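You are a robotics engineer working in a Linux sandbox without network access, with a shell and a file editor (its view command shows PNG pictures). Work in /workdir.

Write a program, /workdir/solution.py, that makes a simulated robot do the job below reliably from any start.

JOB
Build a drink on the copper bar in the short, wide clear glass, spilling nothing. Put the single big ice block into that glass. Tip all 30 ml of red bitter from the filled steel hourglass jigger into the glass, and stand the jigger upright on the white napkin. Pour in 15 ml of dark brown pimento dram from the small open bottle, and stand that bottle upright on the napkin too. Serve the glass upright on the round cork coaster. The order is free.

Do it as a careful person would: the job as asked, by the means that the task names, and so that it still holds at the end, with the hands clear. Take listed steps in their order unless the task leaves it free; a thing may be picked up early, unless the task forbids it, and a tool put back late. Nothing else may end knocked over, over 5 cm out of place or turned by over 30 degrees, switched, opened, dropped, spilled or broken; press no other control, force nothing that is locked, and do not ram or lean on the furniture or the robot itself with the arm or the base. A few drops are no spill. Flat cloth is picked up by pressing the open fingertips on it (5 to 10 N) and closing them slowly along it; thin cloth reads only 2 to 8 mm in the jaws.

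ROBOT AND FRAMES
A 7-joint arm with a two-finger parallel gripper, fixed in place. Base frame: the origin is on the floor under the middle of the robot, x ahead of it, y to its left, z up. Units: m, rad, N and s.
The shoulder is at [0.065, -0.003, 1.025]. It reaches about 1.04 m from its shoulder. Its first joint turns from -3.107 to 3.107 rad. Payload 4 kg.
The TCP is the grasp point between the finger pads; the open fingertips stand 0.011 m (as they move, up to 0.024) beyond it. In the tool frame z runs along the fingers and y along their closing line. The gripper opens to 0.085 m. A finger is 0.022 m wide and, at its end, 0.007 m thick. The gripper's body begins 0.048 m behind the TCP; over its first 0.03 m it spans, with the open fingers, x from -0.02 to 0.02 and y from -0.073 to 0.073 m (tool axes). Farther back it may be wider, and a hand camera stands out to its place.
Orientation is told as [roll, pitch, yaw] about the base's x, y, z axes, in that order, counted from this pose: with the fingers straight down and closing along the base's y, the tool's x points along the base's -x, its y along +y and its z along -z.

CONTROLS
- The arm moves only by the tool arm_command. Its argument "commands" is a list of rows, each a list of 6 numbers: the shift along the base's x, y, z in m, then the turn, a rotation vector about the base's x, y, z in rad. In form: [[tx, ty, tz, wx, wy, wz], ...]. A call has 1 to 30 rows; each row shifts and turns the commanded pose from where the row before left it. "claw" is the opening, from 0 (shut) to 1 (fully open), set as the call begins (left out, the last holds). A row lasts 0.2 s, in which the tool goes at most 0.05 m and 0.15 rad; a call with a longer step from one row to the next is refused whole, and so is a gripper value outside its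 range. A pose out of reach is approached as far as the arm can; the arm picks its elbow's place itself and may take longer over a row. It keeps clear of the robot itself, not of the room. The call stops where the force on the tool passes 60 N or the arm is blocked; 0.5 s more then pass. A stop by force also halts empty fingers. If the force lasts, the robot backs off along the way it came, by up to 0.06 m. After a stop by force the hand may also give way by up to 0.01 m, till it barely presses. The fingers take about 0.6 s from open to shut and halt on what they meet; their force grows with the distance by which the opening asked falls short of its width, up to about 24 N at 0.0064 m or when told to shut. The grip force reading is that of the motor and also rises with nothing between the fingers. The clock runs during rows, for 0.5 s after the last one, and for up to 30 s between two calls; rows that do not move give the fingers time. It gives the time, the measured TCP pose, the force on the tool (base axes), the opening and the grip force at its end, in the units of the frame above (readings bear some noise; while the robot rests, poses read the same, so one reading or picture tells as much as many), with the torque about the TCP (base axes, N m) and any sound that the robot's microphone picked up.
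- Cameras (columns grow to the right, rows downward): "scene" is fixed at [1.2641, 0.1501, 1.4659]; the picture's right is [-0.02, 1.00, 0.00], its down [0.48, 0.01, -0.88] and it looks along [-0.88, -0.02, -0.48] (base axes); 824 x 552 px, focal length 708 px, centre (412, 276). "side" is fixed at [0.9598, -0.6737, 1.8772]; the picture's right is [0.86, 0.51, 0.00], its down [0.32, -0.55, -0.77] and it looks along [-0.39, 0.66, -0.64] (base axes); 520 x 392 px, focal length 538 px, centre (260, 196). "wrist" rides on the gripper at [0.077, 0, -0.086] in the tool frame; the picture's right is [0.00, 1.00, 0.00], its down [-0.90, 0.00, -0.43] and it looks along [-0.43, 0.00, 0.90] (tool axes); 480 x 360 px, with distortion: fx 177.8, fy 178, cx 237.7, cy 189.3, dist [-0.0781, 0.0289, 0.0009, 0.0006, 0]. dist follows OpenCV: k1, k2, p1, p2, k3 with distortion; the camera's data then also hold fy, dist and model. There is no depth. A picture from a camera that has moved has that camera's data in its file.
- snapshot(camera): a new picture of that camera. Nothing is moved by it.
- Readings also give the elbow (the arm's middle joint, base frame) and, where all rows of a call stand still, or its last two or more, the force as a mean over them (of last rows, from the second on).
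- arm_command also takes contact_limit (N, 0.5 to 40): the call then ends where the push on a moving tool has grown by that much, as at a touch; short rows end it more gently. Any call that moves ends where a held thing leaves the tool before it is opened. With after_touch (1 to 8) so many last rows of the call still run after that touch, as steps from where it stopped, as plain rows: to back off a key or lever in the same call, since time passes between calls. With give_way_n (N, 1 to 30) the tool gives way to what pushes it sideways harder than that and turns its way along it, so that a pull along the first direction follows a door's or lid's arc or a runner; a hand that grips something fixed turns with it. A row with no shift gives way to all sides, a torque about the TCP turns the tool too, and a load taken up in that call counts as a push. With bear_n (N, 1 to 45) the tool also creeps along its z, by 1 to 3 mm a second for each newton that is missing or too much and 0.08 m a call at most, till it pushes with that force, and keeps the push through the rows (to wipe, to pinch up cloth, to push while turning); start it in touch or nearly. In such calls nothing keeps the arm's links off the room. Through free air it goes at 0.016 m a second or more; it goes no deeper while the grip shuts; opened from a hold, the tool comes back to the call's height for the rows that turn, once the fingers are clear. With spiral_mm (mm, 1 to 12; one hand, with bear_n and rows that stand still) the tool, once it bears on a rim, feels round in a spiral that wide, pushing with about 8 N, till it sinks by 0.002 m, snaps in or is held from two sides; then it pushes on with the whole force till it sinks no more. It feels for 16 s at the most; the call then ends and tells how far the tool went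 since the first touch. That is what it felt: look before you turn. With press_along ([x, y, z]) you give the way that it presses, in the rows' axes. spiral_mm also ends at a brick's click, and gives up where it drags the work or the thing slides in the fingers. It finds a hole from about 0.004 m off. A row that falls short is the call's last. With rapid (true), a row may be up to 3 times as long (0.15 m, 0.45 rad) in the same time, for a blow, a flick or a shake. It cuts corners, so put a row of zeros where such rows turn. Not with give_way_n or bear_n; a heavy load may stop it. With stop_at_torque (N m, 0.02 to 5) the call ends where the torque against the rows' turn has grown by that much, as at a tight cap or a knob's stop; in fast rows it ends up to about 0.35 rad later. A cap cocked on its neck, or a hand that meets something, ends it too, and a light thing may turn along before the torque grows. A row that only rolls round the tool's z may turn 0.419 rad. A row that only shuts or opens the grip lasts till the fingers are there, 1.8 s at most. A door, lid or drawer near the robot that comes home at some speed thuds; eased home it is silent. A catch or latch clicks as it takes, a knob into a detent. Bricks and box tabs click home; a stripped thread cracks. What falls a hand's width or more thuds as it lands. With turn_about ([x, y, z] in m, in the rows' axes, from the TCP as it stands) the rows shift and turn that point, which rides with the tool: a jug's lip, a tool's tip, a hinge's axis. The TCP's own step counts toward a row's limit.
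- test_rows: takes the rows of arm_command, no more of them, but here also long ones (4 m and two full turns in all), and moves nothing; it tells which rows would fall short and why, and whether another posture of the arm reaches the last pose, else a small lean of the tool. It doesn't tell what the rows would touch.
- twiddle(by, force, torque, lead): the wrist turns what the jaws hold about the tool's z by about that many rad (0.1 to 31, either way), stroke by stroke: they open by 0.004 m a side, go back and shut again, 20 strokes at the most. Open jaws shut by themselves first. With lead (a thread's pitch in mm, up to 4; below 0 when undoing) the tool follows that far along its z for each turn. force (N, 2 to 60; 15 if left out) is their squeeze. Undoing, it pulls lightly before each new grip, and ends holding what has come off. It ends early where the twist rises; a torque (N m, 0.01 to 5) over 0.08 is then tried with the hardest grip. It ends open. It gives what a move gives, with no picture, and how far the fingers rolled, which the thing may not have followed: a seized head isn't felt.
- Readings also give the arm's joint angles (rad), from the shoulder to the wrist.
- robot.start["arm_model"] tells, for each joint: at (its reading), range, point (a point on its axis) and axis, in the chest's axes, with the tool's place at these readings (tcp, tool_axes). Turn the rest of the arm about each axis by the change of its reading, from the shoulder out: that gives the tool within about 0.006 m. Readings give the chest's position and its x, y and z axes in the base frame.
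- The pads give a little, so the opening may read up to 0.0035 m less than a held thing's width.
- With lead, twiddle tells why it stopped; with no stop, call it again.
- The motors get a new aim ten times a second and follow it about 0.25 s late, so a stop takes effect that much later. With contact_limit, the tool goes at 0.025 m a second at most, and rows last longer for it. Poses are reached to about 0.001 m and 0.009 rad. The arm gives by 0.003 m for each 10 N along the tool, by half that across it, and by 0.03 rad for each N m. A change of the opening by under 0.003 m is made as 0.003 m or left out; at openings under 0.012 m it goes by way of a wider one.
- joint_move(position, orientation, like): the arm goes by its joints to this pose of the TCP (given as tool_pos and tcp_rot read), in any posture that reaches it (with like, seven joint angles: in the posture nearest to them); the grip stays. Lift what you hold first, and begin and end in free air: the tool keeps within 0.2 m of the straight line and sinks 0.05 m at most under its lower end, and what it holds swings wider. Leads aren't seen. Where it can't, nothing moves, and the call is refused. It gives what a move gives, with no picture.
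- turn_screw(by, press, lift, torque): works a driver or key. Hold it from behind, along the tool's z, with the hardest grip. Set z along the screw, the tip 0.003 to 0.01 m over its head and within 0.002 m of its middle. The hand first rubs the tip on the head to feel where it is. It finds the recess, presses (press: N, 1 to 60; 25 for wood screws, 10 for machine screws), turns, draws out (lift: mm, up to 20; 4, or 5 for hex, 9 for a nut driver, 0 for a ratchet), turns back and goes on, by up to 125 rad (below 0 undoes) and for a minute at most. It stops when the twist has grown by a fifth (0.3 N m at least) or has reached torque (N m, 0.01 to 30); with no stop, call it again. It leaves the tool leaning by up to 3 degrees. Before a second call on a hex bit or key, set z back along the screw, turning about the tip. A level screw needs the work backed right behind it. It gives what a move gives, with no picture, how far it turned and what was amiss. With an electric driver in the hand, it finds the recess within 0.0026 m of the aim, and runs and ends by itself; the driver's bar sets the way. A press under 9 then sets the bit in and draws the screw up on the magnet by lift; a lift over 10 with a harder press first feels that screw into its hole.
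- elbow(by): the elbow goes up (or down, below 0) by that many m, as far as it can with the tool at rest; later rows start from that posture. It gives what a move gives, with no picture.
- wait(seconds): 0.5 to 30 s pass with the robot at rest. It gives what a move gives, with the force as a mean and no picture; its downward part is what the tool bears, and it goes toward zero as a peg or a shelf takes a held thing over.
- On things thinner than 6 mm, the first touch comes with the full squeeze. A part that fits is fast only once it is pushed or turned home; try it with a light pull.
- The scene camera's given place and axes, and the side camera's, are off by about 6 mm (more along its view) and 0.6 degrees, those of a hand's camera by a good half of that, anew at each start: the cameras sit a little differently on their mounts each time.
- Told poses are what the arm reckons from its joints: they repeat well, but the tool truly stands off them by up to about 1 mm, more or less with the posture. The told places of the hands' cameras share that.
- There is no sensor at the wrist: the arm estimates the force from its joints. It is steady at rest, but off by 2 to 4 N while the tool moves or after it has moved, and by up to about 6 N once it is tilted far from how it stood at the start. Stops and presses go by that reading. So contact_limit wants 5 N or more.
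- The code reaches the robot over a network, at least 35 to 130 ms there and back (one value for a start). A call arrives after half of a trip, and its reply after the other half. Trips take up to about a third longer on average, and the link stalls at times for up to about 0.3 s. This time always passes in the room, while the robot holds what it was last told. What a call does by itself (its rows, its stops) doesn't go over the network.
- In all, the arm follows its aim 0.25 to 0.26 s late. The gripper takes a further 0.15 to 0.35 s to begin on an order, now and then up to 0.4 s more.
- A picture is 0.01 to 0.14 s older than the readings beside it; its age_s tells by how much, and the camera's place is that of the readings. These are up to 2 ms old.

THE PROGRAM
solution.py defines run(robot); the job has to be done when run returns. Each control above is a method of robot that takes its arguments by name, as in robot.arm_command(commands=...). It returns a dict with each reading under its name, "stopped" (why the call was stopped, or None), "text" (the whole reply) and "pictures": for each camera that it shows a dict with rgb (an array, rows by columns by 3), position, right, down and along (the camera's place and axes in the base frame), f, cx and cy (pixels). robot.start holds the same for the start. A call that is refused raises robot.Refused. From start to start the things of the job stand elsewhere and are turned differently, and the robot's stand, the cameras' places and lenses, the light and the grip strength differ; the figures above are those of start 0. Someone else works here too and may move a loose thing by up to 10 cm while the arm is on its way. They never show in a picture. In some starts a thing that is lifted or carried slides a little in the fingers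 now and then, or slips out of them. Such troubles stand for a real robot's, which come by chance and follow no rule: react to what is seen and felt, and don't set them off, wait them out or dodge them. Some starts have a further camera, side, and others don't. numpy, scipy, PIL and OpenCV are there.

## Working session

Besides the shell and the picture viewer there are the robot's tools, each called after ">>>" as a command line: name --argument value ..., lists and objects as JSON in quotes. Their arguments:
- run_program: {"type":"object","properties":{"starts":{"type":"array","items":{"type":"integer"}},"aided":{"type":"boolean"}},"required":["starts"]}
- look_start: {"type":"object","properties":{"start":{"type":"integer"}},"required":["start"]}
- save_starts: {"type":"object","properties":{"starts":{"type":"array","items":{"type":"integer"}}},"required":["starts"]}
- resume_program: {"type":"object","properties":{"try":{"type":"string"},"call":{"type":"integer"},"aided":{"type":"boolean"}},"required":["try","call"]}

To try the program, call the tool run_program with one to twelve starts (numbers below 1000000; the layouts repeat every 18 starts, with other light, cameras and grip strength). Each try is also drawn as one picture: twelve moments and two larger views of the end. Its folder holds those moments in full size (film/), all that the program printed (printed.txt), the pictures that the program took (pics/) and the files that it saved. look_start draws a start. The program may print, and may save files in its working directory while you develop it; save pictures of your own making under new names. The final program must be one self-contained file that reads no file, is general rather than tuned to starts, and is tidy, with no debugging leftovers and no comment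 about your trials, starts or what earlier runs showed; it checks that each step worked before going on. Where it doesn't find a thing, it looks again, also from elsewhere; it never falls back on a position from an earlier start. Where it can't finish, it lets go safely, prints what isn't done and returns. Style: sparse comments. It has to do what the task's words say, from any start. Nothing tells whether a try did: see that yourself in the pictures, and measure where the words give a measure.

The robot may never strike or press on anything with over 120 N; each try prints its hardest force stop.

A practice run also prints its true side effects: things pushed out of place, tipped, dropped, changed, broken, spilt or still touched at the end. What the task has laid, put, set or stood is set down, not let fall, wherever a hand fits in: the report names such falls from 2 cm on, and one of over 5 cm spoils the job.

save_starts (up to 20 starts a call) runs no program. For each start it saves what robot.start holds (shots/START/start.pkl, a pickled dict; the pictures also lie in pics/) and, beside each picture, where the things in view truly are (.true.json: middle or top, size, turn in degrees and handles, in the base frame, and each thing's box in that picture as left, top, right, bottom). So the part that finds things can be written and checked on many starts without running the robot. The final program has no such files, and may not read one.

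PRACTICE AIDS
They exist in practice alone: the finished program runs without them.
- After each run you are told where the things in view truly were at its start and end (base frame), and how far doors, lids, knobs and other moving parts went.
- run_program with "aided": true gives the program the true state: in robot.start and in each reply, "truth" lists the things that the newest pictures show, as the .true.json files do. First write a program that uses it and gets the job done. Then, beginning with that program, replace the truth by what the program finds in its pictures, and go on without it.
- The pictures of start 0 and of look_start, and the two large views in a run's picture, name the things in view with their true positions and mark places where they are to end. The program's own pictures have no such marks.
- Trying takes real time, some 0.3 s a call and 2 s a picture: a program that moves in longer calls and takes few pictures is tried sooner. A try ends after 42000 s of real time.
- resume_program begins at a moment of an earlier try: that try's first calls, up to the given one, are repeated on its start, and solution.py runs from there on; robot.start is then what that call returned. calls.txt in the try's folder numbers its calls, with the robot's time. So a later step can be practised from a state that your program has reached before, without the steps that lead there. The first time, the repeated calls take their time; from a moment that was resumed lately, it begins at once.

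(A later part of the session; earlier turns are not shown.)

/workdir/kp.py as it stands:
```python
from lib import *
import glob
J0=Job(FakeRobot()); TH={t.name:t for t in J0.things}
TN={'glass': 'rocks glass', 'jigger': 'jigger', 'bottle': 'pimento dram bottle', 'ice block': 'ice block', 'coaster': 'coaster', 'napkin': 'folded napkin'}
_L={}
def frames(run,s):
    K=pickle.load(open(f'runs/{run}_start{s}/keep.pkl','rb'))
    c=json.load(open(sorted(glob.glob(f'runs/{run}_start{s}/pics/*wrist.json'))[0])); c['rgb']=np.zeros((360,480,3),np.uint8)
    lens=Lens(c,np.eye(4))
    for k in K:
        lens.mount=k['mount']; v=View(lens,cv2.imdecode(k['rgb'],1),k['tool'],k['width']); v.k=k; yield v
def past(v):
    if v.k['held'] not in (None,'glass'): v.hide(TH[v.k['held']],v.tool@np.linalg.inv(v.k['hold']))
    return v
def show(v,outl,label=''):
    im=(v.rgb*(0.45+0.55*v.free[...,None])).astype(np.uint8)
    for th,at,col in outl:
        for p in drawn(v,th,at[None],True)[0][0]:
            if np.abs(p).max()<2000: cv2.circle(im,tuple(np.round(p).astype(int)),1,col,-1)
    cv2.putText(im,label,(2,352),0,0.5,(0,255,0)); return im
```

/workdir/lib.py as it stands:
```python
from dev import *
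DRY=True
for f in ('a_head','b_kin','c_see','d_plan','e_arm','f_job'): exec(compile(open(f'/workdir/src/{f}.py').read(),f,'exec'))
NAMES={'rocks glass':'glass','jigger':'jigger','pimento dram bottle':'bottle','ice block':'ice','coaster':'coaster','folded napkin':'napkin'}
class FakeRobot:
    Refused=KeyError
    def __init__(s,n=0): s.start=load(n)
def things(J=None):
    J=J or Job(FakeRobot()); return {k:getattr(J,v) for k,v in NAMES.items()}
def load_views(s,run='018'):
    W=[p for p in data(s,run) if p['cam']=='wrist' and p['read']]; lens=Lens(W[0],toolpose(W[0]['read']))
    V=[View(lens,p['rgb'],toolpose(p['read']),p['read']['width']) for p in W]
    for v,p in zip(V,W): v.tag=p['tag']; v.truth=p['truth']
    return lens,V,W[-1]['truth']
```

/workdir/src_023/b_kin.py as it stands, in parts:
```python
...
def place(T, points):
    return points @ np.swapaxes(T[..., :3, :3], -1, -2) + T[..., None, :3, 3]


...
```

>>> run_program --starts '[4,37,38,39,43,44,33,41,42,46]' --aided true

```text
start 4: the program ran to its end; ended at 1216 s after 883 calls; force stops 0; side effects: none; picture: runs/024_start4/film.png
truly, at the start (base frame, m): ice block middle [0.697, 0.127, 0.976], turned 93.0 degrees; rocks glass top [0.462, 0.204, 0.957], turned -78.0 degrees; jigger middle [0.519, 0.282, 1.006], turned -143.0 degrees; rocks glass middle [0.462, 0.204, 0.986], turned -78.0 degrees; folded napkin middle [0.689, 0.331, 0.948], turned 18.0 degrees; pimento dram bottle middle [0.54, -0.263, 1.04], turned -122.0 degrees; coaster middle [0.571, 0.072, 0.948], turned -40.0 degrees; mixing tin middle [0.428, -0.003, 1.009], turned 90.0 degrees; medium shaker tin middle [0.375, 0.407, 1.03], turned 90.0 degrees; shaker lid middle [0.484, 0.428, 1.082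], turned 90.0 degrees; cobbler shaker middle [0.485, 0.428, 0.998], turned 90.0 degrees
truly, at the end (base frame, m): ice block middle [0.682, 0.126, 0.968], turned 90.0 degrees; rocks glass top [0.565, 0.082, 0.963], turned -91.0 degrees; jigger middle [0.519, 0.282, 1.006], turned -143.0 degrees; rocks glass middle [0.565, 0.082, 0.992], turned -91.0 degrees; folded napkin middle [0.689, 0.331, 0.948], turned 18.0 degrees; pimento dram bottle middle [0.54, -0.263, 1.04], turned -122.0 degrees; coaster middle [0.571, 0.076, 0.948], turned -41.0 degrees; mixing tin middle [0.428, -0.003, 1.009], turned 90.0 degrees; ice cube middle [0.659, -0.236, 0.962], turned 158.0 degrees; ice cube middle [0.7, -0.213, 0.962], turned 87.0 degrees; cocktail strainer middle [0.73, -0.021, 0.952], turned 102.0 degrees; ice cube middle [0.659, -0.283, 0.962], turned -153.0 degrees; ice tub middle [0.7, -0.26, 0.976], turned 90.0 degrees; ice cube middle [0.7, -0.26, 0.962], turned 89.0 degrees; ice cube middle [0.741, -0.236, 0.962], turned 28.0 degrees; tall jigger middle [0.392, -0.352, 1.013], turned 90.0 degrees
truly, parts that move: torch igniter slides from 0 (shut) to 4 (open) mm: -0 at the start, -0 to -0 on the way, -0 at the end; torch gas knob turns from 0 (shut) to 90 (open) degrees: 0 at the start, 0 to 0 on the way, 0 at the end
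At the glass on the coaster: the glass is not where it was.
At the ice block in the glass: pivoted.
Not done: the ice block in the glass.

start 37: the program ran to its end; ended at 498 s after 348 calls; force stops 0; side effects: none; picture: runs/024_start37/film.png
truly, at the start (base frame, m): ice block middle [0.61, 0.085, 0.976], turned -146.0 degrees; rocks glass top [0.471, 0.112, 0.957], turned 90.0 degrees; jigger middle [0.427, 0.262, 1.006], turned -127.0 degrees; rocks glass middle [0.471, 0.112, 0.986], turned 90.0 degrees; folded napkin middle [0.694, 0.403, 0.948], turned -149.0 degrees; pimento dram bottle middle [0.535, -0.222, 1.04], turned 26.0 degrees; coaster middle [0.58, -0.02, 0.948], turned 90.0 degrees; medium shaker tin middle [0.375, 0.407, 1.03], turned 90.0 degrees; shaker lid middle [0.484, 0.428, 1.082], turned 90.0 degrees; mixing tin middle [0.428, -0.003, 1.009], turned 90.0 degrees; cobbler shaker middle [0.485, 0.428, 0.998], turned 90.0 degrees; cut mixing glass middle [0.375, 0.504, 1.013], turned 90.0 degrees; large shaker tin middle [0.453, 0.53, 1.034], turned 90.0 degrees; salt tube cap middle [0.415, 0.597, 1.026], turned 90.0 degrees
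truly, at the end (base frame, m): ice block middle [0.577, -0.028, 0.994], turned -93.0 degrees; rocks glass top [0.577, -0.028, 0.963], turned 86.0 degrees; jigger middle [0.427, 0.262, 1.006], turned -127.0 degrees; rocks glass middle [0.577, -0.028, 0.992], turned 86.0 degrees; folded napkin middle [0.694, 0.403, 0.948], turned -149.0 degrees; pimento dram bottle middle [0.535, -0.222, 1.04], turned 26.0 degrees; coaster middle [0.577, -0.027, 0.948], turned 88.0 degrees; mixing tin middle [0.428, -0.003, 1.009], turned 90.0 degrees; shaker lid middle [0.484, 0.428, 1.082], turned 90.0 degrees; medium shaker tin middle [0.375, 0.407, 1.03], turned 90.0 degrees; cobbler shaker middle [0.485, 0.428, 0.998], turned 90.0 degrees; large shaker tin middle [0.453, 0.53, 1.034], turned 90.0 degrees; cut mixing glass middle [0.375, 0.504, 1.013], turned 90.0 degrees; cocktail strainer middle [0.73, -0.021, 0.952], turned 102.0 degrees
truly, parts that move: torch igniter slides from 0 (shut) to 4 (open) mm: -0 at the start, -0 to -0 on the way, -0 at the end; torch gas knob turns from 0 (shut) to 90 (open) degrees: 0 at the start, 0 to 0 on the way, 0 at the end
At the ice block in the glass: pivoted.
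The drink is built and served.

start 38: the program ran to its end; ended at 527 s after 391 calls; force stops 0; side effects: none; picture: runs/024_start38/film.png
truly, at the start (base frame, m): ice block middle [0.65, 0.03, 0.976], turned 90.0 degrees; rocks glass top [0.496, 0.022, 0.957], turned 104.0 degrees; jigger middle [0.47, 0.238, 1.006], turned 80.0 degrees; rocks glass middle [0.496, 0.022, 0.986], turned 104.0 degrees; folded napkin middle [0.759, 0.248, 0.948], turned -88.0 degrees; pimento dram bottle middle [0.598, -0.334, 1.04], turned 20.0 degrees; coaster middle [0.63, -0.07, 0.948], turned 90.0 degrees; medium shaker tin middle [0.425, 0.357, 1.03], turned 90.0 degrees; shaker lid middle [0.534, 0.378, 1.082], turned 90.0 degrees; cut mixing glass middle [0.425, 0.454, 1.013], turned 90.0 degrees; cobbler shaker middle [0.535, 0.378, 0.998], turned 90.0 degrees; large shaker tin middle [0.504, 0.48, 1.034], turned 90.0 degrees; salt tube cap middle [0.465, 0.546, 1.026], turned 90.0 degrees; mixing tin middle [0.478, -0.054, 1.009], turned 90.0 degrees; dropper cap middle [0.515, 0.541, 1.005], turned 90.0 degrees
truly, at the end (base frame, m): ice block middle [0.619, -0.062, 0.994], turned 84.0 degrees; rocks glass top [0.619, -0.061, 0.963], turned 110.0 degrees; jigger middle [0.47, 0.238, 1.006], turned 80.0 degrees; rocks glass middle [0.619, -0.061, 0.992], turned 110.0 degrees; folded napkin middle [0.759, 0.248, 0.948], turned -88.0 degrees; pimento dram bottle middle [0.598, -0.334, 1.04], turned 20.0 degrees; coaster middle [0.624, -0.068, 0.948], turned 89.0 degrees; mixing tin middle [0.478, -0.054, 1.009], turned 90.0 degrees; shaker lid middle [0.534, 0.378, 1.082], turned 90.0 degrees; medium shaker tin middle [0.425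, 0.357, 1.03], turned 90.0 degrees; cobbler shaker middle [0.535, 0.378, 0.998], turned 90.0 degrees; cut mixing glass middle [0.425, 0.454, 1.013], turned 90.0 degrees; large shaker tin middle [0.504, 0.48, 1.034], turned 90.0 degrees
truly, parts that move: torch igniter slides from 0 (shut) to 4 (open) mm: -0 at the start, -0 to -0 on the way, -0 at the end; torch gas knob turns from 0 (shut) to 90 (open) degrees: 0 at the start, 0 to 0 on the way, 0 at the end
At the ice block in the glass: pivoted.
At the glass on the coaster: there is no clear way for the glass.
The drink is built and served.

start 39: the program crashed; ended at 322 s after 218 calls; force stops 0; side effects: ice block is still touched; picture: runs/024_start39/film.png
truly, at the start (base frame, m): ice block middle [0.567, 0.12, 0.976], turned 30.0 degrees; rocks glass top [0.471, 0.162, 0.957], turned 90.0 degrees; jigger middle [0.399, 0.278, 1.006], turned -66.0 degrees; rocks glass middle [0.471, 0.162, 0.986], turned 90.0 degrees; folded napkin middle [0.703, 0.328, 0.948], turned -87.0 degrees; pimento dram bottle middle [0.554, -0.262, 1.04], turned -83.0 degrees; coaster middle [0.556, 0.016, 0.948], turned -2.0 degrees; medium shaker tin middle [0.375, 0.457, 1.03], turned 90.0 degrees; shaker lid middle [0.484, 0.478, 1.082], turned 90.0 degrees; cobbler shaker middle [0.485, 0.478, 0.998], turned 90.0 degrees; cut mixing glass middle [0.375, 0.554, 1.013], turned 90.0 degrees; large shaker tin middle [0.453, 0.58, 1.034], turned 90.0 degrees; salt tube cap middle [0.415, 0.647, 1.026], turned 90.0 degrees; mixing tin middle [0.428, 0.047, 1.009], turned 90.0 degrees; dropper cap middle [0.465, 0.641, 1.005], turned 90.0 degrees; dropper cap middle [0.505, 0.644, 1.005],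 turned 110.0 degrees
truly, at the end (base frame, m): ice block middle [0.557, 0.03, 1.102], turned 1.0 degrees; rocks glass top [0.557, 0.012, 0.963], turned 95.0 degrees; jigger middle [0.399, 0.278, 1.006], turned -66.0 degrees; rocks glass middle [0.557, 0.012, 0.992], turned 95.0 degrees; folded napkin middle [0.703, 0.328, 0.948], turned -87.0 degrees; pimento dram bottle middle [0.554, -0.262, 1.04], turned -83.0 degrees; coaster middle [0.555, 0.014, 0.948], turned -2.0 degrees; mixing tin middle [0.428, 0.047, 1.009], turned 90.0 degrees; cocktail strainer middle [0.73, 0.029, 0.952], turned 102.0 degrees; ice cube middle [0.659, -0.186, 0.962], turned 158.0 degrees; ice cube middle [0.7, -0.163, 0.962], turned 87.0 degrees; ice tub middle [0.7, -0.21, 0.976], turned 90.0 degrees; ice cube middle [0.7, -0.21, 0.962], turned 89.0 degrees; ice cube middle [0.659, -0.233, 0.962], turned -153.0 degrees; ice cube middle [0.741, -0.186, 0.962], turned 28.0 degrees; ice cube middle [0.7, -0.257, 0.962], turned -85.0 degrees
truly, parts that move: torch igniter slides from 0 (shut) to 4 (open) mm: -0 at the start, -0 to -0 on the way, -0 at the end; torch gas knob turns from 0 (shut) to 90 (open) degrees: 0 at the start, 0 to 0 on the way, 0 at the end
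At the ice block in the glass: pivoted.
At the ice block in the glass: the ice block meets the rim.
solution.py:678: RuntimeWarning: invalid value encountered in divide
  loose = shifted(start, 0.008 * UP + away / norm(away) * np.clip(0.012 - near.min(), 0, 0.012))
Traceback (most recent call last):
  File "solution.py", line 1344, in run
    step()
    ~~~~^^
  File "solution.py", line 1314, in add_ice
    raise Mishap("the ice block meets the rim", glass)
<run_path>.Mishap: the ice block meets the rim

During handling of the above exception, another exception occurred:

Traceback (most recent call last):
  File "solution.py", line 1463, in run
    job = CUR['job'] = Job(Spy(robot)); job.run()
                                        ~~~~~~~^^
  File "solution.py", line 1355, in run
    self.let_go()
    ~~~~~~~~~~~^^
  File "solution.py", line 1172, in let_go
    legs = self.plan_on(self.planner.standing(thing, [(0, thing.at[:3, 3])]))
  File "solution.py", line 1396, in <lambda>
    old = getattr(cls, name); setattr(cls, name, lambda self, *a, **k: f(old, self, *a, **k))
                                                                       ~^^^^^^^^^^^^^^^^^^^^
  File "solution.py", line 1449, in _
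    r = old(job, st, *a); log('plan_on', a, r and [round(leg_risk([l]), 2) for l in r], 'turn %.1f' % np.degrees(difference(job.first_hold, job.hold)[4])); return r
  File "solution.py", line 1119, in plan_on
    route = self.planner.onward(self.held, [here], [stage])
  File "solution.py", line 717, in onward
    known[trip] = self.carry(thing, route.hold, tool, legs[0].keys[0])
                  ~~~~~~~~~~^^^^^^^^^^^^^^^^^^^^^^^^^^^^^^^^^^^^^^^^^^
  File "solution.py", line 679, in carry
    line = np.concatenate([[raised(loose)], resample([raised(loose), raised(goal)], 0.02, 0.1, parts=3)])
                                            ~~~~~~~~^^^^^^^^^^^^^^^^^^^^^^^^^^^^^^^^^^^^^^^^^^^^^^^^^^^
  File "solution.py", line 60, in resample
    n = int(marks[-1] + ease) + parts
        ~~~^^^^^^^^^^^^^^^^^^
ValueError: cannot convert float NaN to integer

start 43: the program ran to its end; ended at 455 s after 324 calls; force stops 0; side effects: none; picture: runs/024_start43/film.png
truly, at the start (base frame, m): ice block middle [0.687, 0.143, 0.976], turned 59.0 degrees; rocks glass top [0.416, 0.172, 0.957], turned -77.0 degrees; jigger middle [0.412, 0.341, 1.006], turned 162.0 degrees; rocks glass middle [0.416, 0.172, 0.986], turned -77.0 degrees; folded napkin middle [0.624, 0.34, 0.948], turned -168.0 degrees; pimento dram bottle middle [0.498, -0.176, 1.04], turned -78.0 degrees; coaster middle [0.499, -0.037, 0.948], turned -95.0 degrees; shaker lid middle [0.434, 0.428, 1.082], turned 90.0 degrees; medium shaker tin middle [0.325, 0.407, 1.03], turned 90.0 degrees; cobbler shaker middle [0.435, 0.428, 0.998], turned 90.0 degrees; large shaker tin middle [0.403, 0.53, 1.034], turned 90.0 degrees; cut mixing glass middle [0.325, 0.504, 1.013], turned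 90.0 degrees; salt tube cap middle [0.365, 0.597, 1.026], turned 90.0 degrees; dropper cap middle [0.415, 0.591, 1.005], turned 90.0 degrees; dropper cap middle [0.455, 0.594, 1.005], turned 110.0 degrees; salt tube middle [0.365, 0.597, 0.989], turned 90.0 degrees
truly, at the end (base frame, m): ice block middle [0.498, -0.031, 0.994], turned 56.0 degrees; rocks glass top [0.498, -0.029, 0.963], turned -79.0 degrees; jigger middle [0.412, 0.341, 1.006], turned 162.0 degrees; rocks glass middle [0.498, -0.029, 0.992], turned -79.0 degrees; folded napkin middle [0.624, 0.34, 0.948], turned -168.0 degrees; pimento dram bottle middle [0.498, -0.176, 1.04], turned -78.0 degrees; coaster middle [0.495, -0.036, 0.948], turned -96.0 degrees; shaker lid middle [0.434, 0.428, 1.082], turned 90.0 degrees; medium shaker tin middle [0.325, 0.407, 1.03], turned 90.0 degrees; cobbler shaker middle [0.435, 0.428, 0.998], turned 90.0 degrees; mixing tin middle [0.378, -0.004, 1.009], turned 90.0 degrees; large shaker tin middle [0.403, 0.53, 1.034], turned 90.0 degrees; cut mixing glass middle [0.325, 0.504, 1.013], turned 90.0 degrees; dropper cap middle [0.415, 0.591, 1.005], turned 90.0 degrees; dropper cap middle [0.455, 0.594, 1.005], turned 110.0 degrees; dropper cap middle [0.494, 0.595, 1.005], turned 130.0 degrees
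truly, parts that move: torch igniter slides from 0 (shut) to 4 (open) mm: -0 at the start, -0 to -0 on the way, -0 at the end; torch gas knob turns from 0 (shut) to 90 (open) degrees: 0 at the start, 0 to 0 on the way, 0 at the end
At the ice block in the glass: pivoted.
The drink is built and served.

start 44: the program ran to its end; ended at 386 s after 292 calls; force stops 0; side effects: none; picture: runs/024_start44/film.png
truly, at the start (base frame, m): ice block middle [0.622, 0.173, 0.976], turned -100.0 degrees; rocks glass top [0.471, 0.162, 0.957], turned 90.0 degrees; jigger middle [0.468, 0.316, 1.006], turned -57.0 degrees; rocks glass middle [0.471, 0.162, 0.986], turned 90.0 degrees; folded napkin middle [0.676, 0.391, 0.948], turned 161.0 degrees; pimento dram bottle middle [0.536, -0.164, 1.04], turned -103.0 degrees; coaster middle [0.584, -0.035, 0.948], turned 85.0 degrees; mixing tin middle [0.428, 0.047, 1.009], turned 90.0 degrees; medium shaker tin middle [0.375, 0.457, 1.03], turned 90.0 degrees; shaker lid middle [0.484, 0.478, 1.082], turned 90.0 degrees
truly, at the end (base frame, m): ice block middle [0.582, -0.033, 0.994], turned 118.0 degrees; rocks glass top [0.582, -0.033, 0.963], turned 87.0 degrees; jigger middle [0.468, 0.316, 1.006], turned -57.0 degrees; rocks glass middle [0.582, -0.033, 0.992], turned 87.0 degrees; folded napkin middle [0.676, 0.391, 0.948], turned 161.0 degrees; pimento dram bottle middle [0.536, -0.164, 1.04], turned -103.0 degrees; coaster middle [0.584, -0.034, 0.948], turned 84.0 degrees; mixing tin middle [0.428, 0.047, 1.009], turned 90.0 degrees; shaker lid middle [0.484, 0.478, 1.082], turned 90.0 degrees; medium shaker tin middle [0.375, 0.457, 1.03], turned 90.0 degrees; cobbler shaker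 middle [0.485, 0.478, 0.998], turned 90.0 degrees; large shaker tin middle [0.453, 0.58, 1.034], turned 90.0 degrees; cocktail strainer middle [0.73, 0.029, 0.952], turned 102.0 degrees; cut mixing glass middle [0.375, 0.554, 1.013], turned 90.0 degrees
truly, parts that move: torch igniter slides from 0 (shut) to 4 (open) mm: -0 at the start, -0 to -0 on the way, -0 at the end; torch gas knob turns from 0 (shut) to 90 (open) degrees: 0 at the start, 0 to 0 on the way, 0 at the end
At the ice block in the glass: pivoted.
The drink is built and served.

start 33: the program ran to its end; ended at 383 s after 281 calls; force stops 0; side effects: none; picture: runs/024_start33/film.png
truly, at the start (base frame, m): ice block middle [0.561, 0.11, 0.976], turned -97.0 degrees; rocks glass top [0.471, 0.112, 0.957], turned 90.0 degrees; jigger middle [0.469, 0.212, 1.006], turned 49.0 degrees; rocks glass middle [0.471, 0.112, 0.986], turned 90.0 degrees; folded napkin middle [0.676, 0.412, 0.948], turned -163.0 degrees; pimento dram bottle middle [0.54, -0.215, 1.04], turned -111.0 degrees; coaster middle [0.58, -0.02, 0.948], turned 90.0 degrees; medium shaker tin middle [0.375, 0.407, 1.03], turned 90.0 degrees; shaker lid middle [0.484, 0.428, 1.082], turned 90.0 degrees; mixing tin middle [0.428, -0.004, 1.009], turned 90.0 degrees; cobbler shaker middle [0.485, 0.428, 0.998], turned 90.0 degrees; cut mixing glass middle [0.375, 0.504, 1.013], turned 90.0 degrees; large shaker tin middle [0.454, 0.53, 1.034], turned 90.0 degrees; salt tube cap middle [0.415, 0.596, 1.026], turned 90.0 degrees
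truly, at the end (base frame, m): ice block middle [0.582, -0.018, 0.994], turned -92.0 degrees; rocks glass top [0.581, -0.019, 0.963], turned 71.0 degrees; jigger middle [0.469, 0.212, 1.006], turned 49.0 degrees; rocks glass middle [0.581, -0.019, 0.992], turned 71.0 degrees; folded napkin middle [0.676, 0.412, 0.948], turned -163.0 degrees; pimento dram bottle middle [0.54, -0.215, 1.04], turned -111.0 degrees; coaster middle [0.58, -0.019, 0.948], turned 90.0 degrees; mixing tin middle [0.428, -0.004, 1.009], turned 90.0 degrees; shaker lid middle [0.484, 0.428, 1.082], turned 90.0 degrees; medium shaker tin middle [0.375, 0.407, 1.03], turned 90.0 degrees; cobbler shaker middle [0.485, 0.428, 0.998], turned 90.0 degrees; cocktail strainer middle [0.73, -0.021, 0.952], turned 102.0 degrees
truly, parts that move: torch igniter slides from 0 (shut) to 4 (open) mm: -0 at the start, -0 to -0 on the way, -0 at the end; torch gas knob turns from 0 (shut) to 90 (open) degrees: 0 at the start, 0 to 0 on the way, 0 at the end
At the glass on the coaster: the glass is not in the hand as it should be.
At the ice block in the glass: the ice block is not in the hand as it should be.
The drink is built and served.

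start 41: the program crashed; ended at 481 s after 328 calls; force stops 0; side effects: ice block is still touched; picture: runs/024_start41/film.png
truly, at the start (base frame, m): ice block middle [0.574, 0.034, 0.976], turned -150.0 degrees; rocks glass top [0.471, 0.062, 0.957], turned 90.0 degrees; jigger middle [0.405, 0.227, 1.006], turned -139.0 degrees; rocks glass middle [0.471, 0.062, 0.986], turned 90.0 degrees; folded napkin middle [0.698, 0.242, 0.948], turned 38.0 degrees; pimento dram bottle middle [0.55, -0.2, 1.04], turned 90.0 degrees; coaster middle [0.58, -0.07, 0.948], turned 90.0 degrees; mixing tin middle [0.428, -0.054, 1.009], turned 90.0 degrees; tall jigger middle [0.392, -0.402, 1.013], turned 90.0 degrees; torch gas knob middle [0.365, -0.474, 1.076], turned to 0.0 degrees (shut 0.0, open 90.0); torch igniter middle [0.365, -0.488, 1.104], slid to -0.0 (shut 0.0, open 0.004); wide jigger middle [0.406, -0.46, 1.005], turned 90.0 degrees; bar torch middle [0.365, -0.54, 1.025], turned 90.0 degrees; red bitter bottle cap middle [0.54, -0.55, 1.235], turned 102.0 degrees; ice cube middle [0.659, -0.286, 0.962], turned 158.0 degrees
truly, at the end (base frame, m): ice block middle [0.574, -0.076, 1.101], turned -159.0 degrees; rocks glass top [0.585, -0.064, 0.963], turned 99.0 degrees; jigger middle [0.405, 0.227, 1.006], turned -139.0 degrees; rocks glass middle [0.585, -0.064, 0.993], turned 99.0 degrees; folded napkin middle [0.698, 0.242, 0.948], turned 38.0 degrees; pimento dram bottle middle [0.55, -0.2, 1.04], turned 90.0 degrees; coaster middle [0.582, -0.07, 0.948], turned 90.0 degrees; mixing tin middle [0.428, -0.054, 1.009], turned 90.0 degrees; cocktail strainer middle [0.73, -0.071, 0.952], turned 102.0 degrees; ice cube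 middle [0.659, -0.286, 0.962], turned 158.0 degrees; ice tub middle [0.7, -0.31, 0.976], turned 90.0 degrees; ice cube middle [0.7, -0.31, 0.962], turned 89.0 degrees; ice cube middle [0.741, -0.286, 0.962], turned 28.0 degrees; ice cube middle [0.659, -0.333, 0.962], turned -153.0 degrees; ice cube middle [0.741, -0.333, 0.962], turned -24.0 degrees; ice cube middle [0.7, -0.357, 0.962], turned -85.0 degrees
truly, parts that move: torch gas knob turns from 0 (shut) to 90 (open) degrees: 0 at the start, 0 to 0 on the way, 0 at the end; torch igniter slides from 0 (shut) to 4 (open) mm: -0 at the start, -0 to -0 on the way, -0 at the end
- near.min(), 0, 0.012))
Traceback (most recent call last):
  File "solution.py", line 1344, in run
    step()
    ~~~~^^
  File "solution.py", line 1307, in add_ice
    self.confirm(glass)
    ~~~~~~~~~~~~^^^^^^^
  File "solution.py", line 1396, in <lambda>
    old = getattr(cls, name); setattr(cls, name, lambda self, *a, **k: f(old, self, *a, **k))
                                                                       ~^^^^^^^^^^^^^^^^^^^^
  File "solution.py", line 1412, in _
    try: return old(job, th, *a)
                ~~~^^^^^^^^^^^^^
  File "solution.py", line 1062, in confirm
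    raise Mishap(f"the {thing.name} is not where it was", thing)
<run_path>.Mishap: the glass is not where it was

During handling of the above exception, another exception occurred:

Traceback (most recent call last):
  File "solution.py", line 1463, in run
    job = CUR['job'] = Job(Spy(robot)); job.run()
                                        ~~~~~~~^^
  File "solution.py", line 1355, in run
    self.let_go()
    ~~~~~~~~~~~^^
  File "solution.py", line 1172, in let_go
    legs = self.plan_on(self.planner.standing(thing, [(0, thing.at[:3, 3])]))
  File "solution.py", line 1396, in <lambda>
    old = getattr(cls, name); setattr(cls, name, lambda self, *a, **k: f(old, self, *a, **k))
                                                                       ~^^^^^^^^^^^^^^^^^^^^
  File "solution.py", line 1449, in _
    r = old(job, st, *a); log('plan_on', a, r and [round(leg_risk([l]), 2) for l in r], 'turn %.1f' % np.degrees(difference(job.first_hold, job.hold)[4])); return r
  File "solution.py", line 1119, in plan_on
    route = self.planner.onward(self.held, [here], [stage])
  File "solution.py", line 717, in onward
    known[trip] = self.carry(thing, route.hold, tool, legs[0].keys[0])
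                  ~~~~~~~~~~^^^^^^^^^^^^^^^^^^^^^^^^^^^^^^^^^^^^^^^^^^
  File "solution.py", line 679, in carry
    line = np.concatenate([[raised(loose)], resample([raised(loose), raised(goal)], 0.02, 0.1, parts=3)])
                                            ~~~~~~~~^^^^^^^^^^^^^^^^^^^^^^^^^^^^^^^^^^^^^^^^^^^^^^^^^^^
  File "solution.py", line 60, in resample
    n = int(marks[-1] + ease) + parts
        ~~~^^^^^^^^^^^^^^^^^^
ValueError: cannot convert float NaN to integer

start 42: the program ran to its end; ended at 371 s after 275 calls; force stops 0; side effects: none; picture: runs/024_start42/film.png
truly, at the start (base frame, m): ice block middle [0.576, 0.147, 0.976], turned 180.0 degrees; rocks glass top [0.446, 0.196, 0.957], turned -43.0 degrees; jigger middle [0.466, 0.325, 1.006], turned -44.0 degrees; rocks glass middle [0.446, 0.196, 0.986], turned -43.0 degrees; folded napkin middle [0.685, 0.35, 0.948], turned -54.0 degrees; pimento dram bottle middle [0.532, -0.126, 1.04], turned -102.0 degrees; coaster middle [0.589, 0.048, 0.948], turned 82.0 degrees; medium shaker tin middle [0.375, 0.457, 1.03], turned 90.0 degrees; shaker lid middle [0.484, 0.478, 1.082], turned 90.0 degrees; cut mixing glass middle [0.375, 0.554, 1.013], turned 90.0 degrees; cobbler shaker middle [0.485, 0.478, 0.998], turned 90.0 degrees; large shaker tin middle [0.454, 0.58, 1.034], turned 90.0 degrees
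truly, at the end (base frame, m): ice block middle [0.59, 0.048, 0.994], turned -175.0 degrees; rocks glass top [0.59, 0.049, 0.963], turned 9.0 degrees; jigger middle [0.466, 0.325, 1.006], turned -44.0 degrees; rocks glass middle [0.59, 0.049, 0.992], turned 9.0 degrees; folded napkin middle [0.685, 0.35, 0.948], turned -54.0 degrees; pimento dram bottle middle [0.532, -0.126, 1.04], turned -102.0 degrees; coaster middle [0.589, 0.048, 0.948], turned 82.0 degrees; mixing tin middle [0.428, 0.046, 1.009], turned 90.0 degrees; shaker lid middle [0.484, 0.478, 1.082], turned 90.0 degrees; medium shaker tin middle [0.375, 0.457, 1.03], turned 90.0 degrees; cobbler shaker middle [0.485, 0.478, 0.998], turned 90.0 degrees; large shaker tin middle [0.454, 0.58, 1.034], turned 90.0 degrees; cut mixing glass middle [0.375, 0.554, 1.013], turned 90.0 degrees; cocktail strainer middle [0.73, 0.029, 0.952], turned 102.0 degrees
truly, parts that move: torch igniter slides from 0 (shut) to 4 (open) mm: -0 at the start, -0 to -0 on the way, -0 at the end; torch gas knob turns from 0 (shut) to 90 (open) degrees: 0 at the start, 0 to 0 on the way, 0 at the end
At the glass on the coaster: the glass is not in the hand as it should be.
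At the ice block in the glass: the ice block is not in the hand as it should be.
The drink is built and served.

start 46: the program ran to its end; ended at 384 s after 281 calls; force stops 0; side effects: none; picture: runs/024_start46/film.png
truly, at the start (base frame, m): ice block middle [0.593, 0.138, 0.976], turned -57.0 degrees; rocks glass top [0.461, 0.178, 0.957], turned -75.0 degrees; jigger middle [0.467, 0.301, 1.006], turned -167.0 degrees; rocks glass middle [0.461, 0.178, 0.986], turned -75.0 degrees; folded napkin middle [0.673, 0.355, 0.948], turned 138.0 degrees; pimento dram bottle middle [0.549, -0.136, 1.04], turned -88.0 degrees; coaster middle [0.558, 0.009, 0.948], turned -26.0 degrees; mixing tin middle [0.428, 0.047, 1.009], turned 90.0 degrees; tall jigger middle [0.392, -0.302, 1.013], turned 90.0 degrees; torch gas knob middle [0.365, -0.373, 1.076], turned to 0.0 degrees (shut 0.0, open 90.0); torch igniter middle [0.365, -0.388, 1.104], slid to -0.0 (shut 0.0, open 0.004); wide jigger middle [0.406, -0.36, 1.005], turned 90.0 degrees; bar torch middle [0.365, -0.44, 1.025], turned 90.0 degrees; red bitter bottle cap middle [0.54, -0.45, 1.235], turned 102.0 degrees; ice cube middle [0.659, -0.186, 0.962], turned 158.0 degrees; ice cube middle [0.659, -0.233, 0.962], turned -153.0 degrees
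truly, at the end (base frame, m): ice block middle [0.559, 0.011, 0.994], turned -29.0 degrees; rocks glass top [0.56, 0.011, 0.963], turned -20.0 degrees; jigger middle [0.467, 0.301, 1.006], turned -167.0 degrees; rocks glass middle [0.56, 0.011, 0.992], turned -20.0 degrees; folded napkin middle [0.673, 0.355, 0.948], turned 138.0 degrees; pimento dram bottle middle [0.549, -0.136, 1.04], turned -88.0 degrees; coaster middle [0.558, 0.01, 0.948], turned -26.0 degrees; mixing tin middle [0.428, 0.047, 1.009], turned 90.0 degrees; shaker lid middle [0.484, 0.478, 1.082], turned 90.0 degrees; medium shaker tin middle [0.375, 0.457, 1.03], turned 90.0 degrees; cobbler shaker middle [0.485, 0.478, 0.998], turned 90.0 degrees; cocktail strainer middle [0.73, 0.029, 0.952], turned 102.0 degrees; large shaker tin middle [0.453, 0.58, 1.034], turned 90.0 degrees; cut mixing glass middle [0.375, 0.554, 1.013], turned 90.0 degrees
truly, parts that move: torch gas knob turns from 0 (shut) to 90 (open) degrees: 0 at the start, 0 to 0 on the way, 0 at the end; torch igniter slides from 0 (shut) to 4 (open) mm: -0 at the start, -0 to -0 on the way, -0 at the end
At the glass on the coaster: the glass is not in the hand as it should be.
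At the ice block in the glass: the ice block is not in the hand as it should be.
The drink is built and served.
```

```bash
cd /workdir; for s in 4 37 38 39 43 44; do echo == $s; grep "TRY\|PRINT\|STOP\|release" runs/024_start$s/log.txt | cut -c1-150; done
```

```text
== 4
[124 171.8 215] PRINT At the glass on the coaster: the glass is not where it was.
[156 213.3 270] STOP stopped in row 11: touch [] [0.5732, 0.0733, 1.0112] [1.4, 0.5, 1.0] 0.0728
[156 213.3 270] release glass z 0.066
[178 251.1 312] TRY [0 0] False left -1.3 ice tilt 0 ice-glass [ 1.  0. 34.] glass [-1.  0. -1.] 0
[186 264.9 332] TRY [-2  0] False left -1.5 ice tilt 0 ice-glass [ 0.  0. 34.] glass [-2.  1.  0.] 0
[194 278.8 350] TRY [2 0] False left -1.8 ice tilt 0 ice-glass [ 2.  0. 32.] glass [ 0. -1.  1.] 0
[202 292.6 368] TRY [ 0 -2] False left -1.5 ice tilt 1 ice-glass [ 2.  0. 33.] glass [0. 2. 1.] 0
[210 306.5 387] TRY [0 2] False left -2.1 ice tilt 0 ice-glass [ 1.  0. 32.] glass [-2. -2.  1.] 0
[218 320.4 407] TRY [-4  0] False left -2.0 ice tilt 0 ice-glass [ 2. -1. 32.] glass [-4.  4.  1.] 0
[226 334.2 425] TRY [4 0] False left -2.2 ice tilt 1 ice-glass [ 1. -1. 32.] glass [2. 0. 1.] 0
[234 348.0 444] TRY [ 0 -4] False left -2.6 ice tilt 1 ice-glass [ 2.  0. 32.] glass [1. 4. 1.] 0
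[242 362.0 464] TRY [-3  3] False left -2.7 ice tilt 0 ice-glass [ 1. -1. 32.] glass [-3.  1.  0.] 0
[250 375.8 482] TRY [3 3] False left -2.7 ice tilt 1 ice-glass [ 1. -1. 31.] glass [ 2. -3.  1.] 0
[258 389.6 501] TRY [-6  0] False left -3.0 ice tilt 0 ice-glass [-2.  0. 32.] glass [-3.  3.  0.] 0
[265 402.8 517] STOP stopped in row 22: touch [] [0.5675, 0.0835, 1.0721] [-0.2, 0.9, -0.4] 0.046
[266 402.8 518] TRY [6 0] True left 18.1 ice tilt 40 ice-glass [ 1.  0. 59.] glass [3. 0. 2.] 2
[267 404.9 520] PRINT At the ice block in the glass: pivoted.
[270 413.1 530] STOP stopped in row 11: touch [] [0.6983, 0.1281, 1.0034] [-0.6, -0.7, 2.1] 0.046
[270 413.1 530] release ice block z 0.058
[883 1216.2 1387] PRINT Not done: the ice block in the glass.
== 37
[127 180.2 214] STOP stopped in row 11: touch [] [0.5805, -0.0215, 1.0106] [-1.4, -1.3, -0.2] 0.0752
[127 180.2 214] release glass z 0.066
[149 219.4 281] TRY [0 0] False left -1.0 ice tilt 0 ice-glass [ 0.  0. 34.] glass [ 0.  0. -1.] 0
[157 233.1 298] TRY [2 0] False left -1.0 ice tilt 0 ice-glass [ 1. -1. 34.] glass [-1. -1.  0.] 0
[165 246.8 318] TRY [-2  0] False left -1.8 ice tilt 0 ice-glass [-1.  0. 34.] glass [-1.  1.  0.] 0
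[173 260.6 338] TRY [0 2] False left -1.6 ice tilt 0 ice-glass [ 0. -1. 34.] glass [-1. -2.  0.] 0
[181 274.3 357] TRY [ 0 -2] False left -1.7 ice tilt 0 ice-glass [ 2. -2. 33.] glass [0. 1. 0.] 0
[189 287.9 377] TRY [4 0] False left -1.8 ice tilt 0 ice-glass [ 1. -2. 33.] glass [ 0. -4.  0.] 0
[197 301.5 396] TRY [-4  0] False left -2.1 ice tilt 0 ice-glass [-1.  0. 33.] glass [-2.  2.  0.] 0
[205 315.7 414] TRY [0 4] False left -2.9 ice tilt 1 ice-glass [ 1.  0. 32.] glass [-4. -4.  0.] 0
[213 329.5 434] TRY [ 3 -3] False left -3.3 ice tilt 1 ice-glass [ 2. -1. 32.] glass [ 2. -2.  0.] 0
[221 343.4 453] TRY [-3 -3] False left -2.9 ice tilt 1 ice-glass [ 1. -1. 32.] glass [1. 2. 0.] 0
[228 356.2 470] STOP stopped in row 21: touch [] [0.575, -0.0303, 1.0751] [-1.6, 0.6, -0.6] 0.0461
[229 356.2 470] TRY [6 0] True left 21.1 ice tilt 34 ice-glass [-1. -3. 59.] glass [ 2. -3.  3.] 4
[230 358.3 473] PRINT At the ice block in the glass: pivoted.
[233 367.6 484] STOP stopped in row 11: touch [] [0.61, 0.0849, 1.005] [-1.5, -0.8, -0.5] 0.0461
[233 367.6 484] release ice block z 0.060
[284 432.7 550] release ice block z 0.108
[348 497.8 610] PRINT The drink is built and served.
== 38
[123 179.2 248] STOP stopped in row 11: touch [] [0.6297, -0.0693, 1.0113] [0.6, 0.8, 0.9] 0.076
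[123 179.2 248] release glass z 0.066
[145 215.5 288] TRY [0 0] False left -1.4 ice tilt 0 ice-glass [ 1. -2. 34.] glass [-1.  2. -1.] 0
[153 229.2 307] TRY [-2  0] False left -1.6 ice tilt 0 ice-glass [-1.  1. 34.] glass [-1.  1.  0.] 0
[161 242.9 325] TRY [2 0] False left -1.6 ice tilt 0 ice-glass [ 1. -1. 33.] glass [-2.  0.  0.] 0
[169 256.6 344] TRY [ 0 -2] False left -2.0 ice tilt 0 ice-glass [ 1.  0. 29.] glass [0. 2. 0.] 0
[177 270.4 364] TRY [0 2] False left -2.1 ice tilt 1 ice-glass [ 1.  0. 29.] glass [-3.  0.  0.] 0
[185 284.1 382] TRY [-4  0] False left -2.8 ice tilt 0 ice-glass [ 0.  2. 28.] glass [-2.  2.  0.] 0
[193 297.8 400] TRY [4 0] False left -2.4 ice tilt 0 ice-glass [ 0. -1. 28.] glass [ 0. -3.  0.] 0
[201 311.5 418] TRY [ 0 -4] False left -3.4 ice tilt 0 ice-glass [ 0.  0. 27.] glass [1. 2. 0.] 0
[208 321.4 431] STOP stopped in row 6: touch [] [0.6107, -0.055, 1.0993] [0.2, -0.7, 0.0] 0.0461
[209 321.4 431] TRY [-3  3] True left 45.3 ice tilt 10 ice-glass [-8.  5. 78.] glass [0. 0. 0.] 0
[210 323.1 433] PRINT At the ice block in the glass: pivoted.
[213 330.3 442] STOP stopped in row 10: touch [] [0.649, 0.0275, 1.0108] [-1.4, -0.8, -1.8] 0.0461
[214 331.6 444] STOP stopped in row 3: touch [] [0.649, 0.0291, 1.0093] [-0.6, -0.5, -2.4] 0.0461
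[214 331.6 444] release ice block z 0.064
[265 400.3 513] release ice block z 0.104
[269 405.9 519] PRINT At the glass on the coaster: there is no clear way for the glass.
[391 526.6 625] PRINT The drink is built and served.
== 39
[132 186.5 232] STOP stopped in row 11: touch [] [0.5577, 0.0149, 1.0112] [0.6, -0.6, 0.2] 0.0759
[132 186.5 232] release glass z 0.066
[154 229.4 293] TRY [0 0] False left -1.4 ice tilt 0 ice-glass [ 0.  0. 26.] glass [ 0.  1. -1.] 0
[162 243.0 312] TRY [2 0] False left 3.7 ice tilt 52 ice-glass [ 0.  4. 55.] glass [ 0. -5.  0.] 0
[163 245.4 315] PRINT At the ice block in the glass: pivoted.
[166 253.1 325] release ice block z 0.054
[217 319.7 392] STOP stopped in row 16: touch [] [0.5569, 0.0288, 1.0875] [0.7, -0.4, 0.4] 0.0459
[218 321.5 395] PRINT At the ice block in the glass: the ice block meets the rim.
== 43
[127 177.3 210] STOP stopped in row 11: touch [] [0.5004, -0.0362, 1.0112] [0.9, 1.0, -1.7] 0.0725
[127 177.3 210] release glass z 0.066
[149 219.5 280] TRY [0 0] False left -0.7 ice tilt 0 ice-glass [ 0.  0. 34.] glass [ 0.  0. -1.] 0
[157 232.9 297] TRY [2 0] False left -1.1 ice tilt 0 ice-glass [-1. -1. 34.] glass [0. 0. 0.] 0
[165 246.4 316] TRY [-2  0] False left -1.3 ice tilt 0 ice-glass [ 0.  0. 34.] glass [1. 2. 0.] 0
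[173 259.7 335] TRY [0 2] False left -1.5 ice tilt 0 ice-glass [ 0.  0. 34.] glass [-2.  1.  0.] 0
[181 273.0 354] TRY [ 0 -2] False left -1.8 ice tilt 0 ice-glass [-1. -2. 33.] glass [1. 1. 0.] 0
[189 286.3 373] TRY [4 0] False left -1.9 ice tilt 1 ice-glass [ 0. -2. 33.] glass [-4. -2.  0.] 0
[197 299.6 392] TRY [-4  0] False left -2.6 ice tilt 1 ice-glass [ 0.  2. 32.] glass [1. 2. 0.] 0
[204 311.9 408] STOP stopped in row 19: touch [] [0.4979, -0.0216, 1.0771] [1.9, 0.6, 0.8] 0.046
[205 311.9 408] TRY [0 4] True left 23.1 ice tilt 29 ice-glass [-1.  4. 61.] glass [-1.  2.  2.] 2
[206 313.9 411] PRINT At the ice block in the glass: pivoted.
[209 321.9 420] STOP stopped in row 11: touch [] [0.6858, 0.1459, 1.0042] [1.4, -0.6, 1.6] 0.046
[209 321.9 420] release ice block z 0.059
[260 390.2 490] release ice block z 0.108
[324 455.1 549] PRINT The drink is built and served.
== 44
[133 177.2 252] STOP stopped in row 11: touch [] [0.5837, -0.0358, 1.0105] [-1.3, 0.0, -2.8] 0.0752
[133 177.2 252] release glass z 0.066
[155 219.2 297] TRY [0 0] False left -1.2 ice tilt 0 ice-glass [ 0.  1. 30.] glass [ 0.  0. -1.] 0
[163 232.6 317] TRY [-2  0] False left -1.2 ice tilt 0 ice-glass [ 0.  1. 30.] glass [-2.  2.  0.] 0
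[170 244.2 333] STOP stopped in row 16: touch [] [0.5754, -0.0205, 1.0868] [0.4, -0.8, -1.7] 0.046
[171 244.2 334] TRY [2 0] True left 32.8 ice tilt 16 ice-glass [-4.  6. 60.] glass [ 0. -1.  1.] 0
[172 246.0 336] PRINT At the ice block in the glass: pivoted.
[176 259.3 352] STOP stopped in row 10: touch [] [0.6223, 0.1739, 1.0107] [-1.7, -0.3, 0.9] 0.046
[177 260.4 354] STOP stopped in row 3: touch [] [0.6209, 0.1731, 1.0102] [-1.2, -0.5, 0.2] 0.046
[177 260.4 354] release ice block z 0.065
[228 327.4 421] release ice block z 0.108
[292 386.2 477] PRINT The drink is built and served.
```

```bash
cd /workdir; for s in 33 41; do echo == $s; grep -v "REFUSED\|seek" runs/024_start$s/log.txt | cut -c1-200 | sed -n '6,60p' | grep -v "^ \|^Trace\|^$"; done
```

```text
== 33
[126 179.7 237] took glass 0.076
[127 180.9 239] DROP glass
[129 183.2 244] INHAND glass [-29.6 149.4 -42.9] dtilt -0 w 0.0853
[129 183.2 244] after drop {'name': 'rocks glass', 'centre': [0.479, 0.093, 0.986], 'size': [0.077, 0.075, 0.083], 'yaw': 92.0, 'tilt': 0, 'foot_top_z': [0.945, 1.028], 'when': 183.2, 'n': 129} 0.0853
[129 183.2 244] PRINT At the glass on the coaster: the glass is not in the hand as it should be.
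[129 183.2 244] release glass z 0.102
[148 202.9 275] PLAN glass 0.96 [0.19, 0.13, 0.27, 0.01, 0.19] [ 0.197  0.287 -0.025  1.083  0.007  1.772  0.171] 2.7s
[152 210.0 281] confirm glass 0.48 seen 1.00 [-2.1 -1.2] -> [-1.  -1.5]  z 0.237
[154 211.6 283] confirm glass 0.55 seen 1.00 [-1.  -1.5] -> [-1.4 -1.7]  z 0.183
[156 213.3 284] confirm glass 0.45 seen 1.00 [-1.4 -1.7] -> [-2.  -2.3]  z 0.110
[159 219.7 289] took glass 0.0729
[161 222.3 293] confirm coaster 0.41 seen 1.00 [-0.6 -1.1] -> [-0.7 -1.6] held z 0.102
[163 226.8 299] STOP stopped in row 11: touch [] [0.5795, -0.021, 1.0109] [-0.9, 1.2, -3.2] 0.0729
[163 226.8 299] lowered to -0.1 w 0.0729
[163 226.8 299] release glass z 0.066
[167 232.5 305] confirm glass 0.64 seen 1.00 [-2.7 -1. ] -> [-2.6 -1.8]  z 0.239
[167 232.5 308] PLAN ice block 0.69 [0.05, 0.01, 0.14, 0.33, 0.0, 0.01] [ 0.212  0.543 -0.001  0.668  0.001  1.93  -1.902] 3.5s
[171 245.0 318] confirm ice block 0.86 seen 1.00 [-0.6 -0.9] -> [-0.4 -0.8]  z 0.241
[173 246.6 320] confirm ice block 0.85 seen 1.00 [-0.4 -0.8] -> [-0.7 -0.9]  z 0.184
[175 248.4 322] confirm ice block 0.85 seen 1.00 [-0.7 -0.9] -> [-1.4 -0.2]  z 0.107
[178 254.3 327] took ice block 0.046
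[179 255.3 328] DROP ice block
[181 256.8 330] INHAND ice block [-45.1 -10.3 -41.4] dtilt -0 w 0.0853
[181 256.8 330] after drop {'name': 'ice block', 'centre': [0.575, 0.114, 0.976], 'size': [0.046, 0.046, 0.062], 'yaw': -102.0, 'tilt': 0, 'foot_top_z': [0.945, 1.007], 'when': 256.8, 'n': 181} 0.0853
[181 256.8 330] PRINT At the ice block in the glass: the ice block is not in the hand as it should be.
[181 256.8 330] release ice block z 0.099
[200 280.9 355] PLAN ice block 0.70 [0.05, 0.01, 0.14, 0.33, 0.0, 0.01] [ 0.22   0.598  0.026  0.57  -0.016  1.973 -1.987] 3.8s
[204 294.5 365] confirm ice block 0.83 seen 1.00 [-0.4 -2. ] -> [-0.  -1.1]  z 0.241
[206 296.0 367] confirm ice block 0.82 seen 1.00 [-0.  -1.1] -> [-0.6 -1.1]  z 0.184
[208 297.8 369] confirm ice block 0.85 seen 1.00 [-0.6 -1.1] -> [-1.  -0.8]  z 0.108
[211 303.9 374] took ice block 0.046
[213 306.4 378] confirm glass 0.66 seen 1.00 [-2.6 -1.8] -> [-1.3 -1.1] held z 0.183
[215 308.3 381] confirm glass 0.90 seen 0.48 [-1.3 -1.1] -> [-1.3 -1.1] held z 0.183
[217 315.9 391] release ice block z 0.108
[221 321.6 397] confirm ice block 0.76 seen 1.00 [-1.1 -2.7] -> [-3.  -1.3]  z 0.254
[281 382.7 451] PRINT The drink is built and served.
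[281 382.7 451] END
== 41
[123 183.2 246] took glass 0.0764
[124 185.6 249] DROP glass
[126 189.0 253] INHAND glass [ 171.9 -136.1  -38.4] dtilt 6 w 0.0852
[126 189.0 253] after drop {'name': 'rocks glass', 'centre': [0.613, 0.146, 0.99], 'size': [0.077, 0.075, 0.083], 'yaw': 92.0, 'tilt': 6, 'foot_top_z': [0.943, 1.037], 'when': 189.0, 'n': 126} 0.0852
[126 189.0 253] PRINT At the glass on the coaster: the glass is not in the hand as it should be.
[126 189.0 253] release glass z 0.102
[261 358.6 458] survey coa [ 0.1 -1. ] nap [-0.5 -1.4] gla [-2.8 -2.8] bot [ 0.3 -0.2] jig [-0.9  0.5] ice [-0.5 -0.7] 22
[261 358.6 462] PLAN glass 0.74 [0.19, 0.0, 0.03, 0.03, 0.19] [ 0.174  0.355 -0.131  1.02   0.059  1.386  0.747] 3.9s
[265 385.6 489] confirm glass 0.78 seen 1.00 [-2.8 -2.8] -> [-3.9 -4. ]  z 0.251
[267 387.4 491] confirm glass 0.71 seen 1.00 [-3.9 -4. ] -> [-3.8 -4.9]  z 0.191
[269 389.1 493] confirm glass 0.58 seen 1.00 [-3.8 -4.9] -> [-3.7 -7.3]  z 0.110
[272 395.1 499] took glass 0.0736
[274 399.1 504] INHAND glass [ 9.8 -0.2  2.6] dtilt 6 w 0.0728
[274 399.1 505] confirm coaster 0.56 seen 1.00 [ 0.1 -1. ] -> [-5.8 -6.5] held z 0.102
[276 403.6 509] STOP stopped in row 11: touch [] [0.5739, -0.0768, 1.0115] [-1.2, -0.2, -0.2] 0.0728
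[276 403.6 509] lowered to 0.5 w 0.0728
[276 403.6 509] release glass z 0.067
[280 409.2 514] confirm glass 0.20 seen 1.00 [-11.1 -12.8] -> [-11.1 -12.8]  z 0.253
[280 409.2 516] PLAN ice block 0.71 [0.05, 0.01, 0.14, 0.33, 0.02, 0.01] [ 0.01   0.559 -0.143  0.648  0.081  1.939 -1.158] 2.4s
[284 421.6 526] confirm ice block 0.73 seen 1.00 [-0.5 -0.7] -> [-0.1 -0.5]  z 0.241
[286 423.2 527] confirm ice block 0.82 seen 1.00 [-0.1 -0.5] -> [-0.2 -0.6]  z 0.185
[288 425.0 529] confirm ice block 0.76 seen 1.00 [-0.2 -0.6] -> [-0.8 -1.6]  z 0.108
[291 431.1 534] took ice block 0.046
[292 432.2 535] DROP ice block
[294 433.6 537] INHAND ice block [-12.3  37.4 -42.1] dtilt -0 w 0.0852
[294 433.6 537] after drop {'name': 'ice block', 'centre': [0.572, 0.032, 0.976], 'size': [0.046, 0.046, 0.062], 'yaw': -152.0, 'tilt': 0, 'foot_top_z': [0.945, 1.007], 'when': 433.6, 'n': 294} 0.0852
[294 433.6 537] PRINT At the ice block in the glass: the ice block is not in the hand as it should be.
[294 433.6 537] release ice block z 0.100
[313 456.7 559] PLAN ice block 0.70 [0.05, 0.01, 0.14, 0.33, 0.02, 0.01] [ 0.006  0.552 -0.141  0.659  0.079  1.934 -1.176] 2.4s
[317 466.7 567] confirm ice block 0.75 seen 1.00 [-0.1 -0.8] -> [ 0.4 -0.6]  z 0.241
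[319 468.3 569] confirm ice block 0.82 seen 1.00 [ 0.4 -0.6] -> [ 0.2 -1. ]  z 0.185
[321 470.1 571] confirm ice block 0.76 seen 1.00 [ 0.2 -1. ] -> [-0.4 -1.6]  z 0.107
[324 476.5 576] took ice block 0.046
[326 479.0 580] confirm glass 0.21 seen 0.86 [-11.1 -12.8] -> [-11.1 -12.8] held z 0.182
[328 480.9 583] confirm glass 0.16 seen 0.43 [-11.1 -12.8] -> [-11.1 -12.8] held z 0.182
[328 480.9 583] PRINT At the ice block in the glass: the glass is not where it was.
[328 480.9 583] Traceback (most recent call last):
<run_path>.Mishap: the glass is not where it was
During handling of the above exception, another exception occurred:
```

```bash
cd /workdir; cat > h11.py <<'E'
from kp import *
ims=[]
for s in (4,37,38,39,43,44):
    V=[v for v in frames('024',s) if v.k['held']=='ice block' and v.k['truth']['ice block']['n']==v.k['n']]
    bad=[v for v in V if v.k['truth']['ice block']['tilt']>6 and v.k['tag']=='look']
    for v in [V[0],V[1],V[2]]+bad[:1]:
        t=v.k['truth']['ice block']; at=v.tool@np.linalg.inv(v.k['hold']); d=place(np.linalg.inv(at),np.array([t['centre']]))[0]-[0,0,.031]
        im=show(v,[(TH['ice block'],at,(255,0,0))],''); im=im[100:360,110:370].copy(); cv2.putText(im,'%d %s t%d'%(s,np.round(d*1e3),t['tilt']),(2,12),0,.45,(0,255,0)); ims.append(im)
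cv2.imwrite('v/a.png',np.vstack([np.hstack(ims[i::4]) for i in range(4)])[...,::-1])
E
python h11.py
```

```text
(no output)
```

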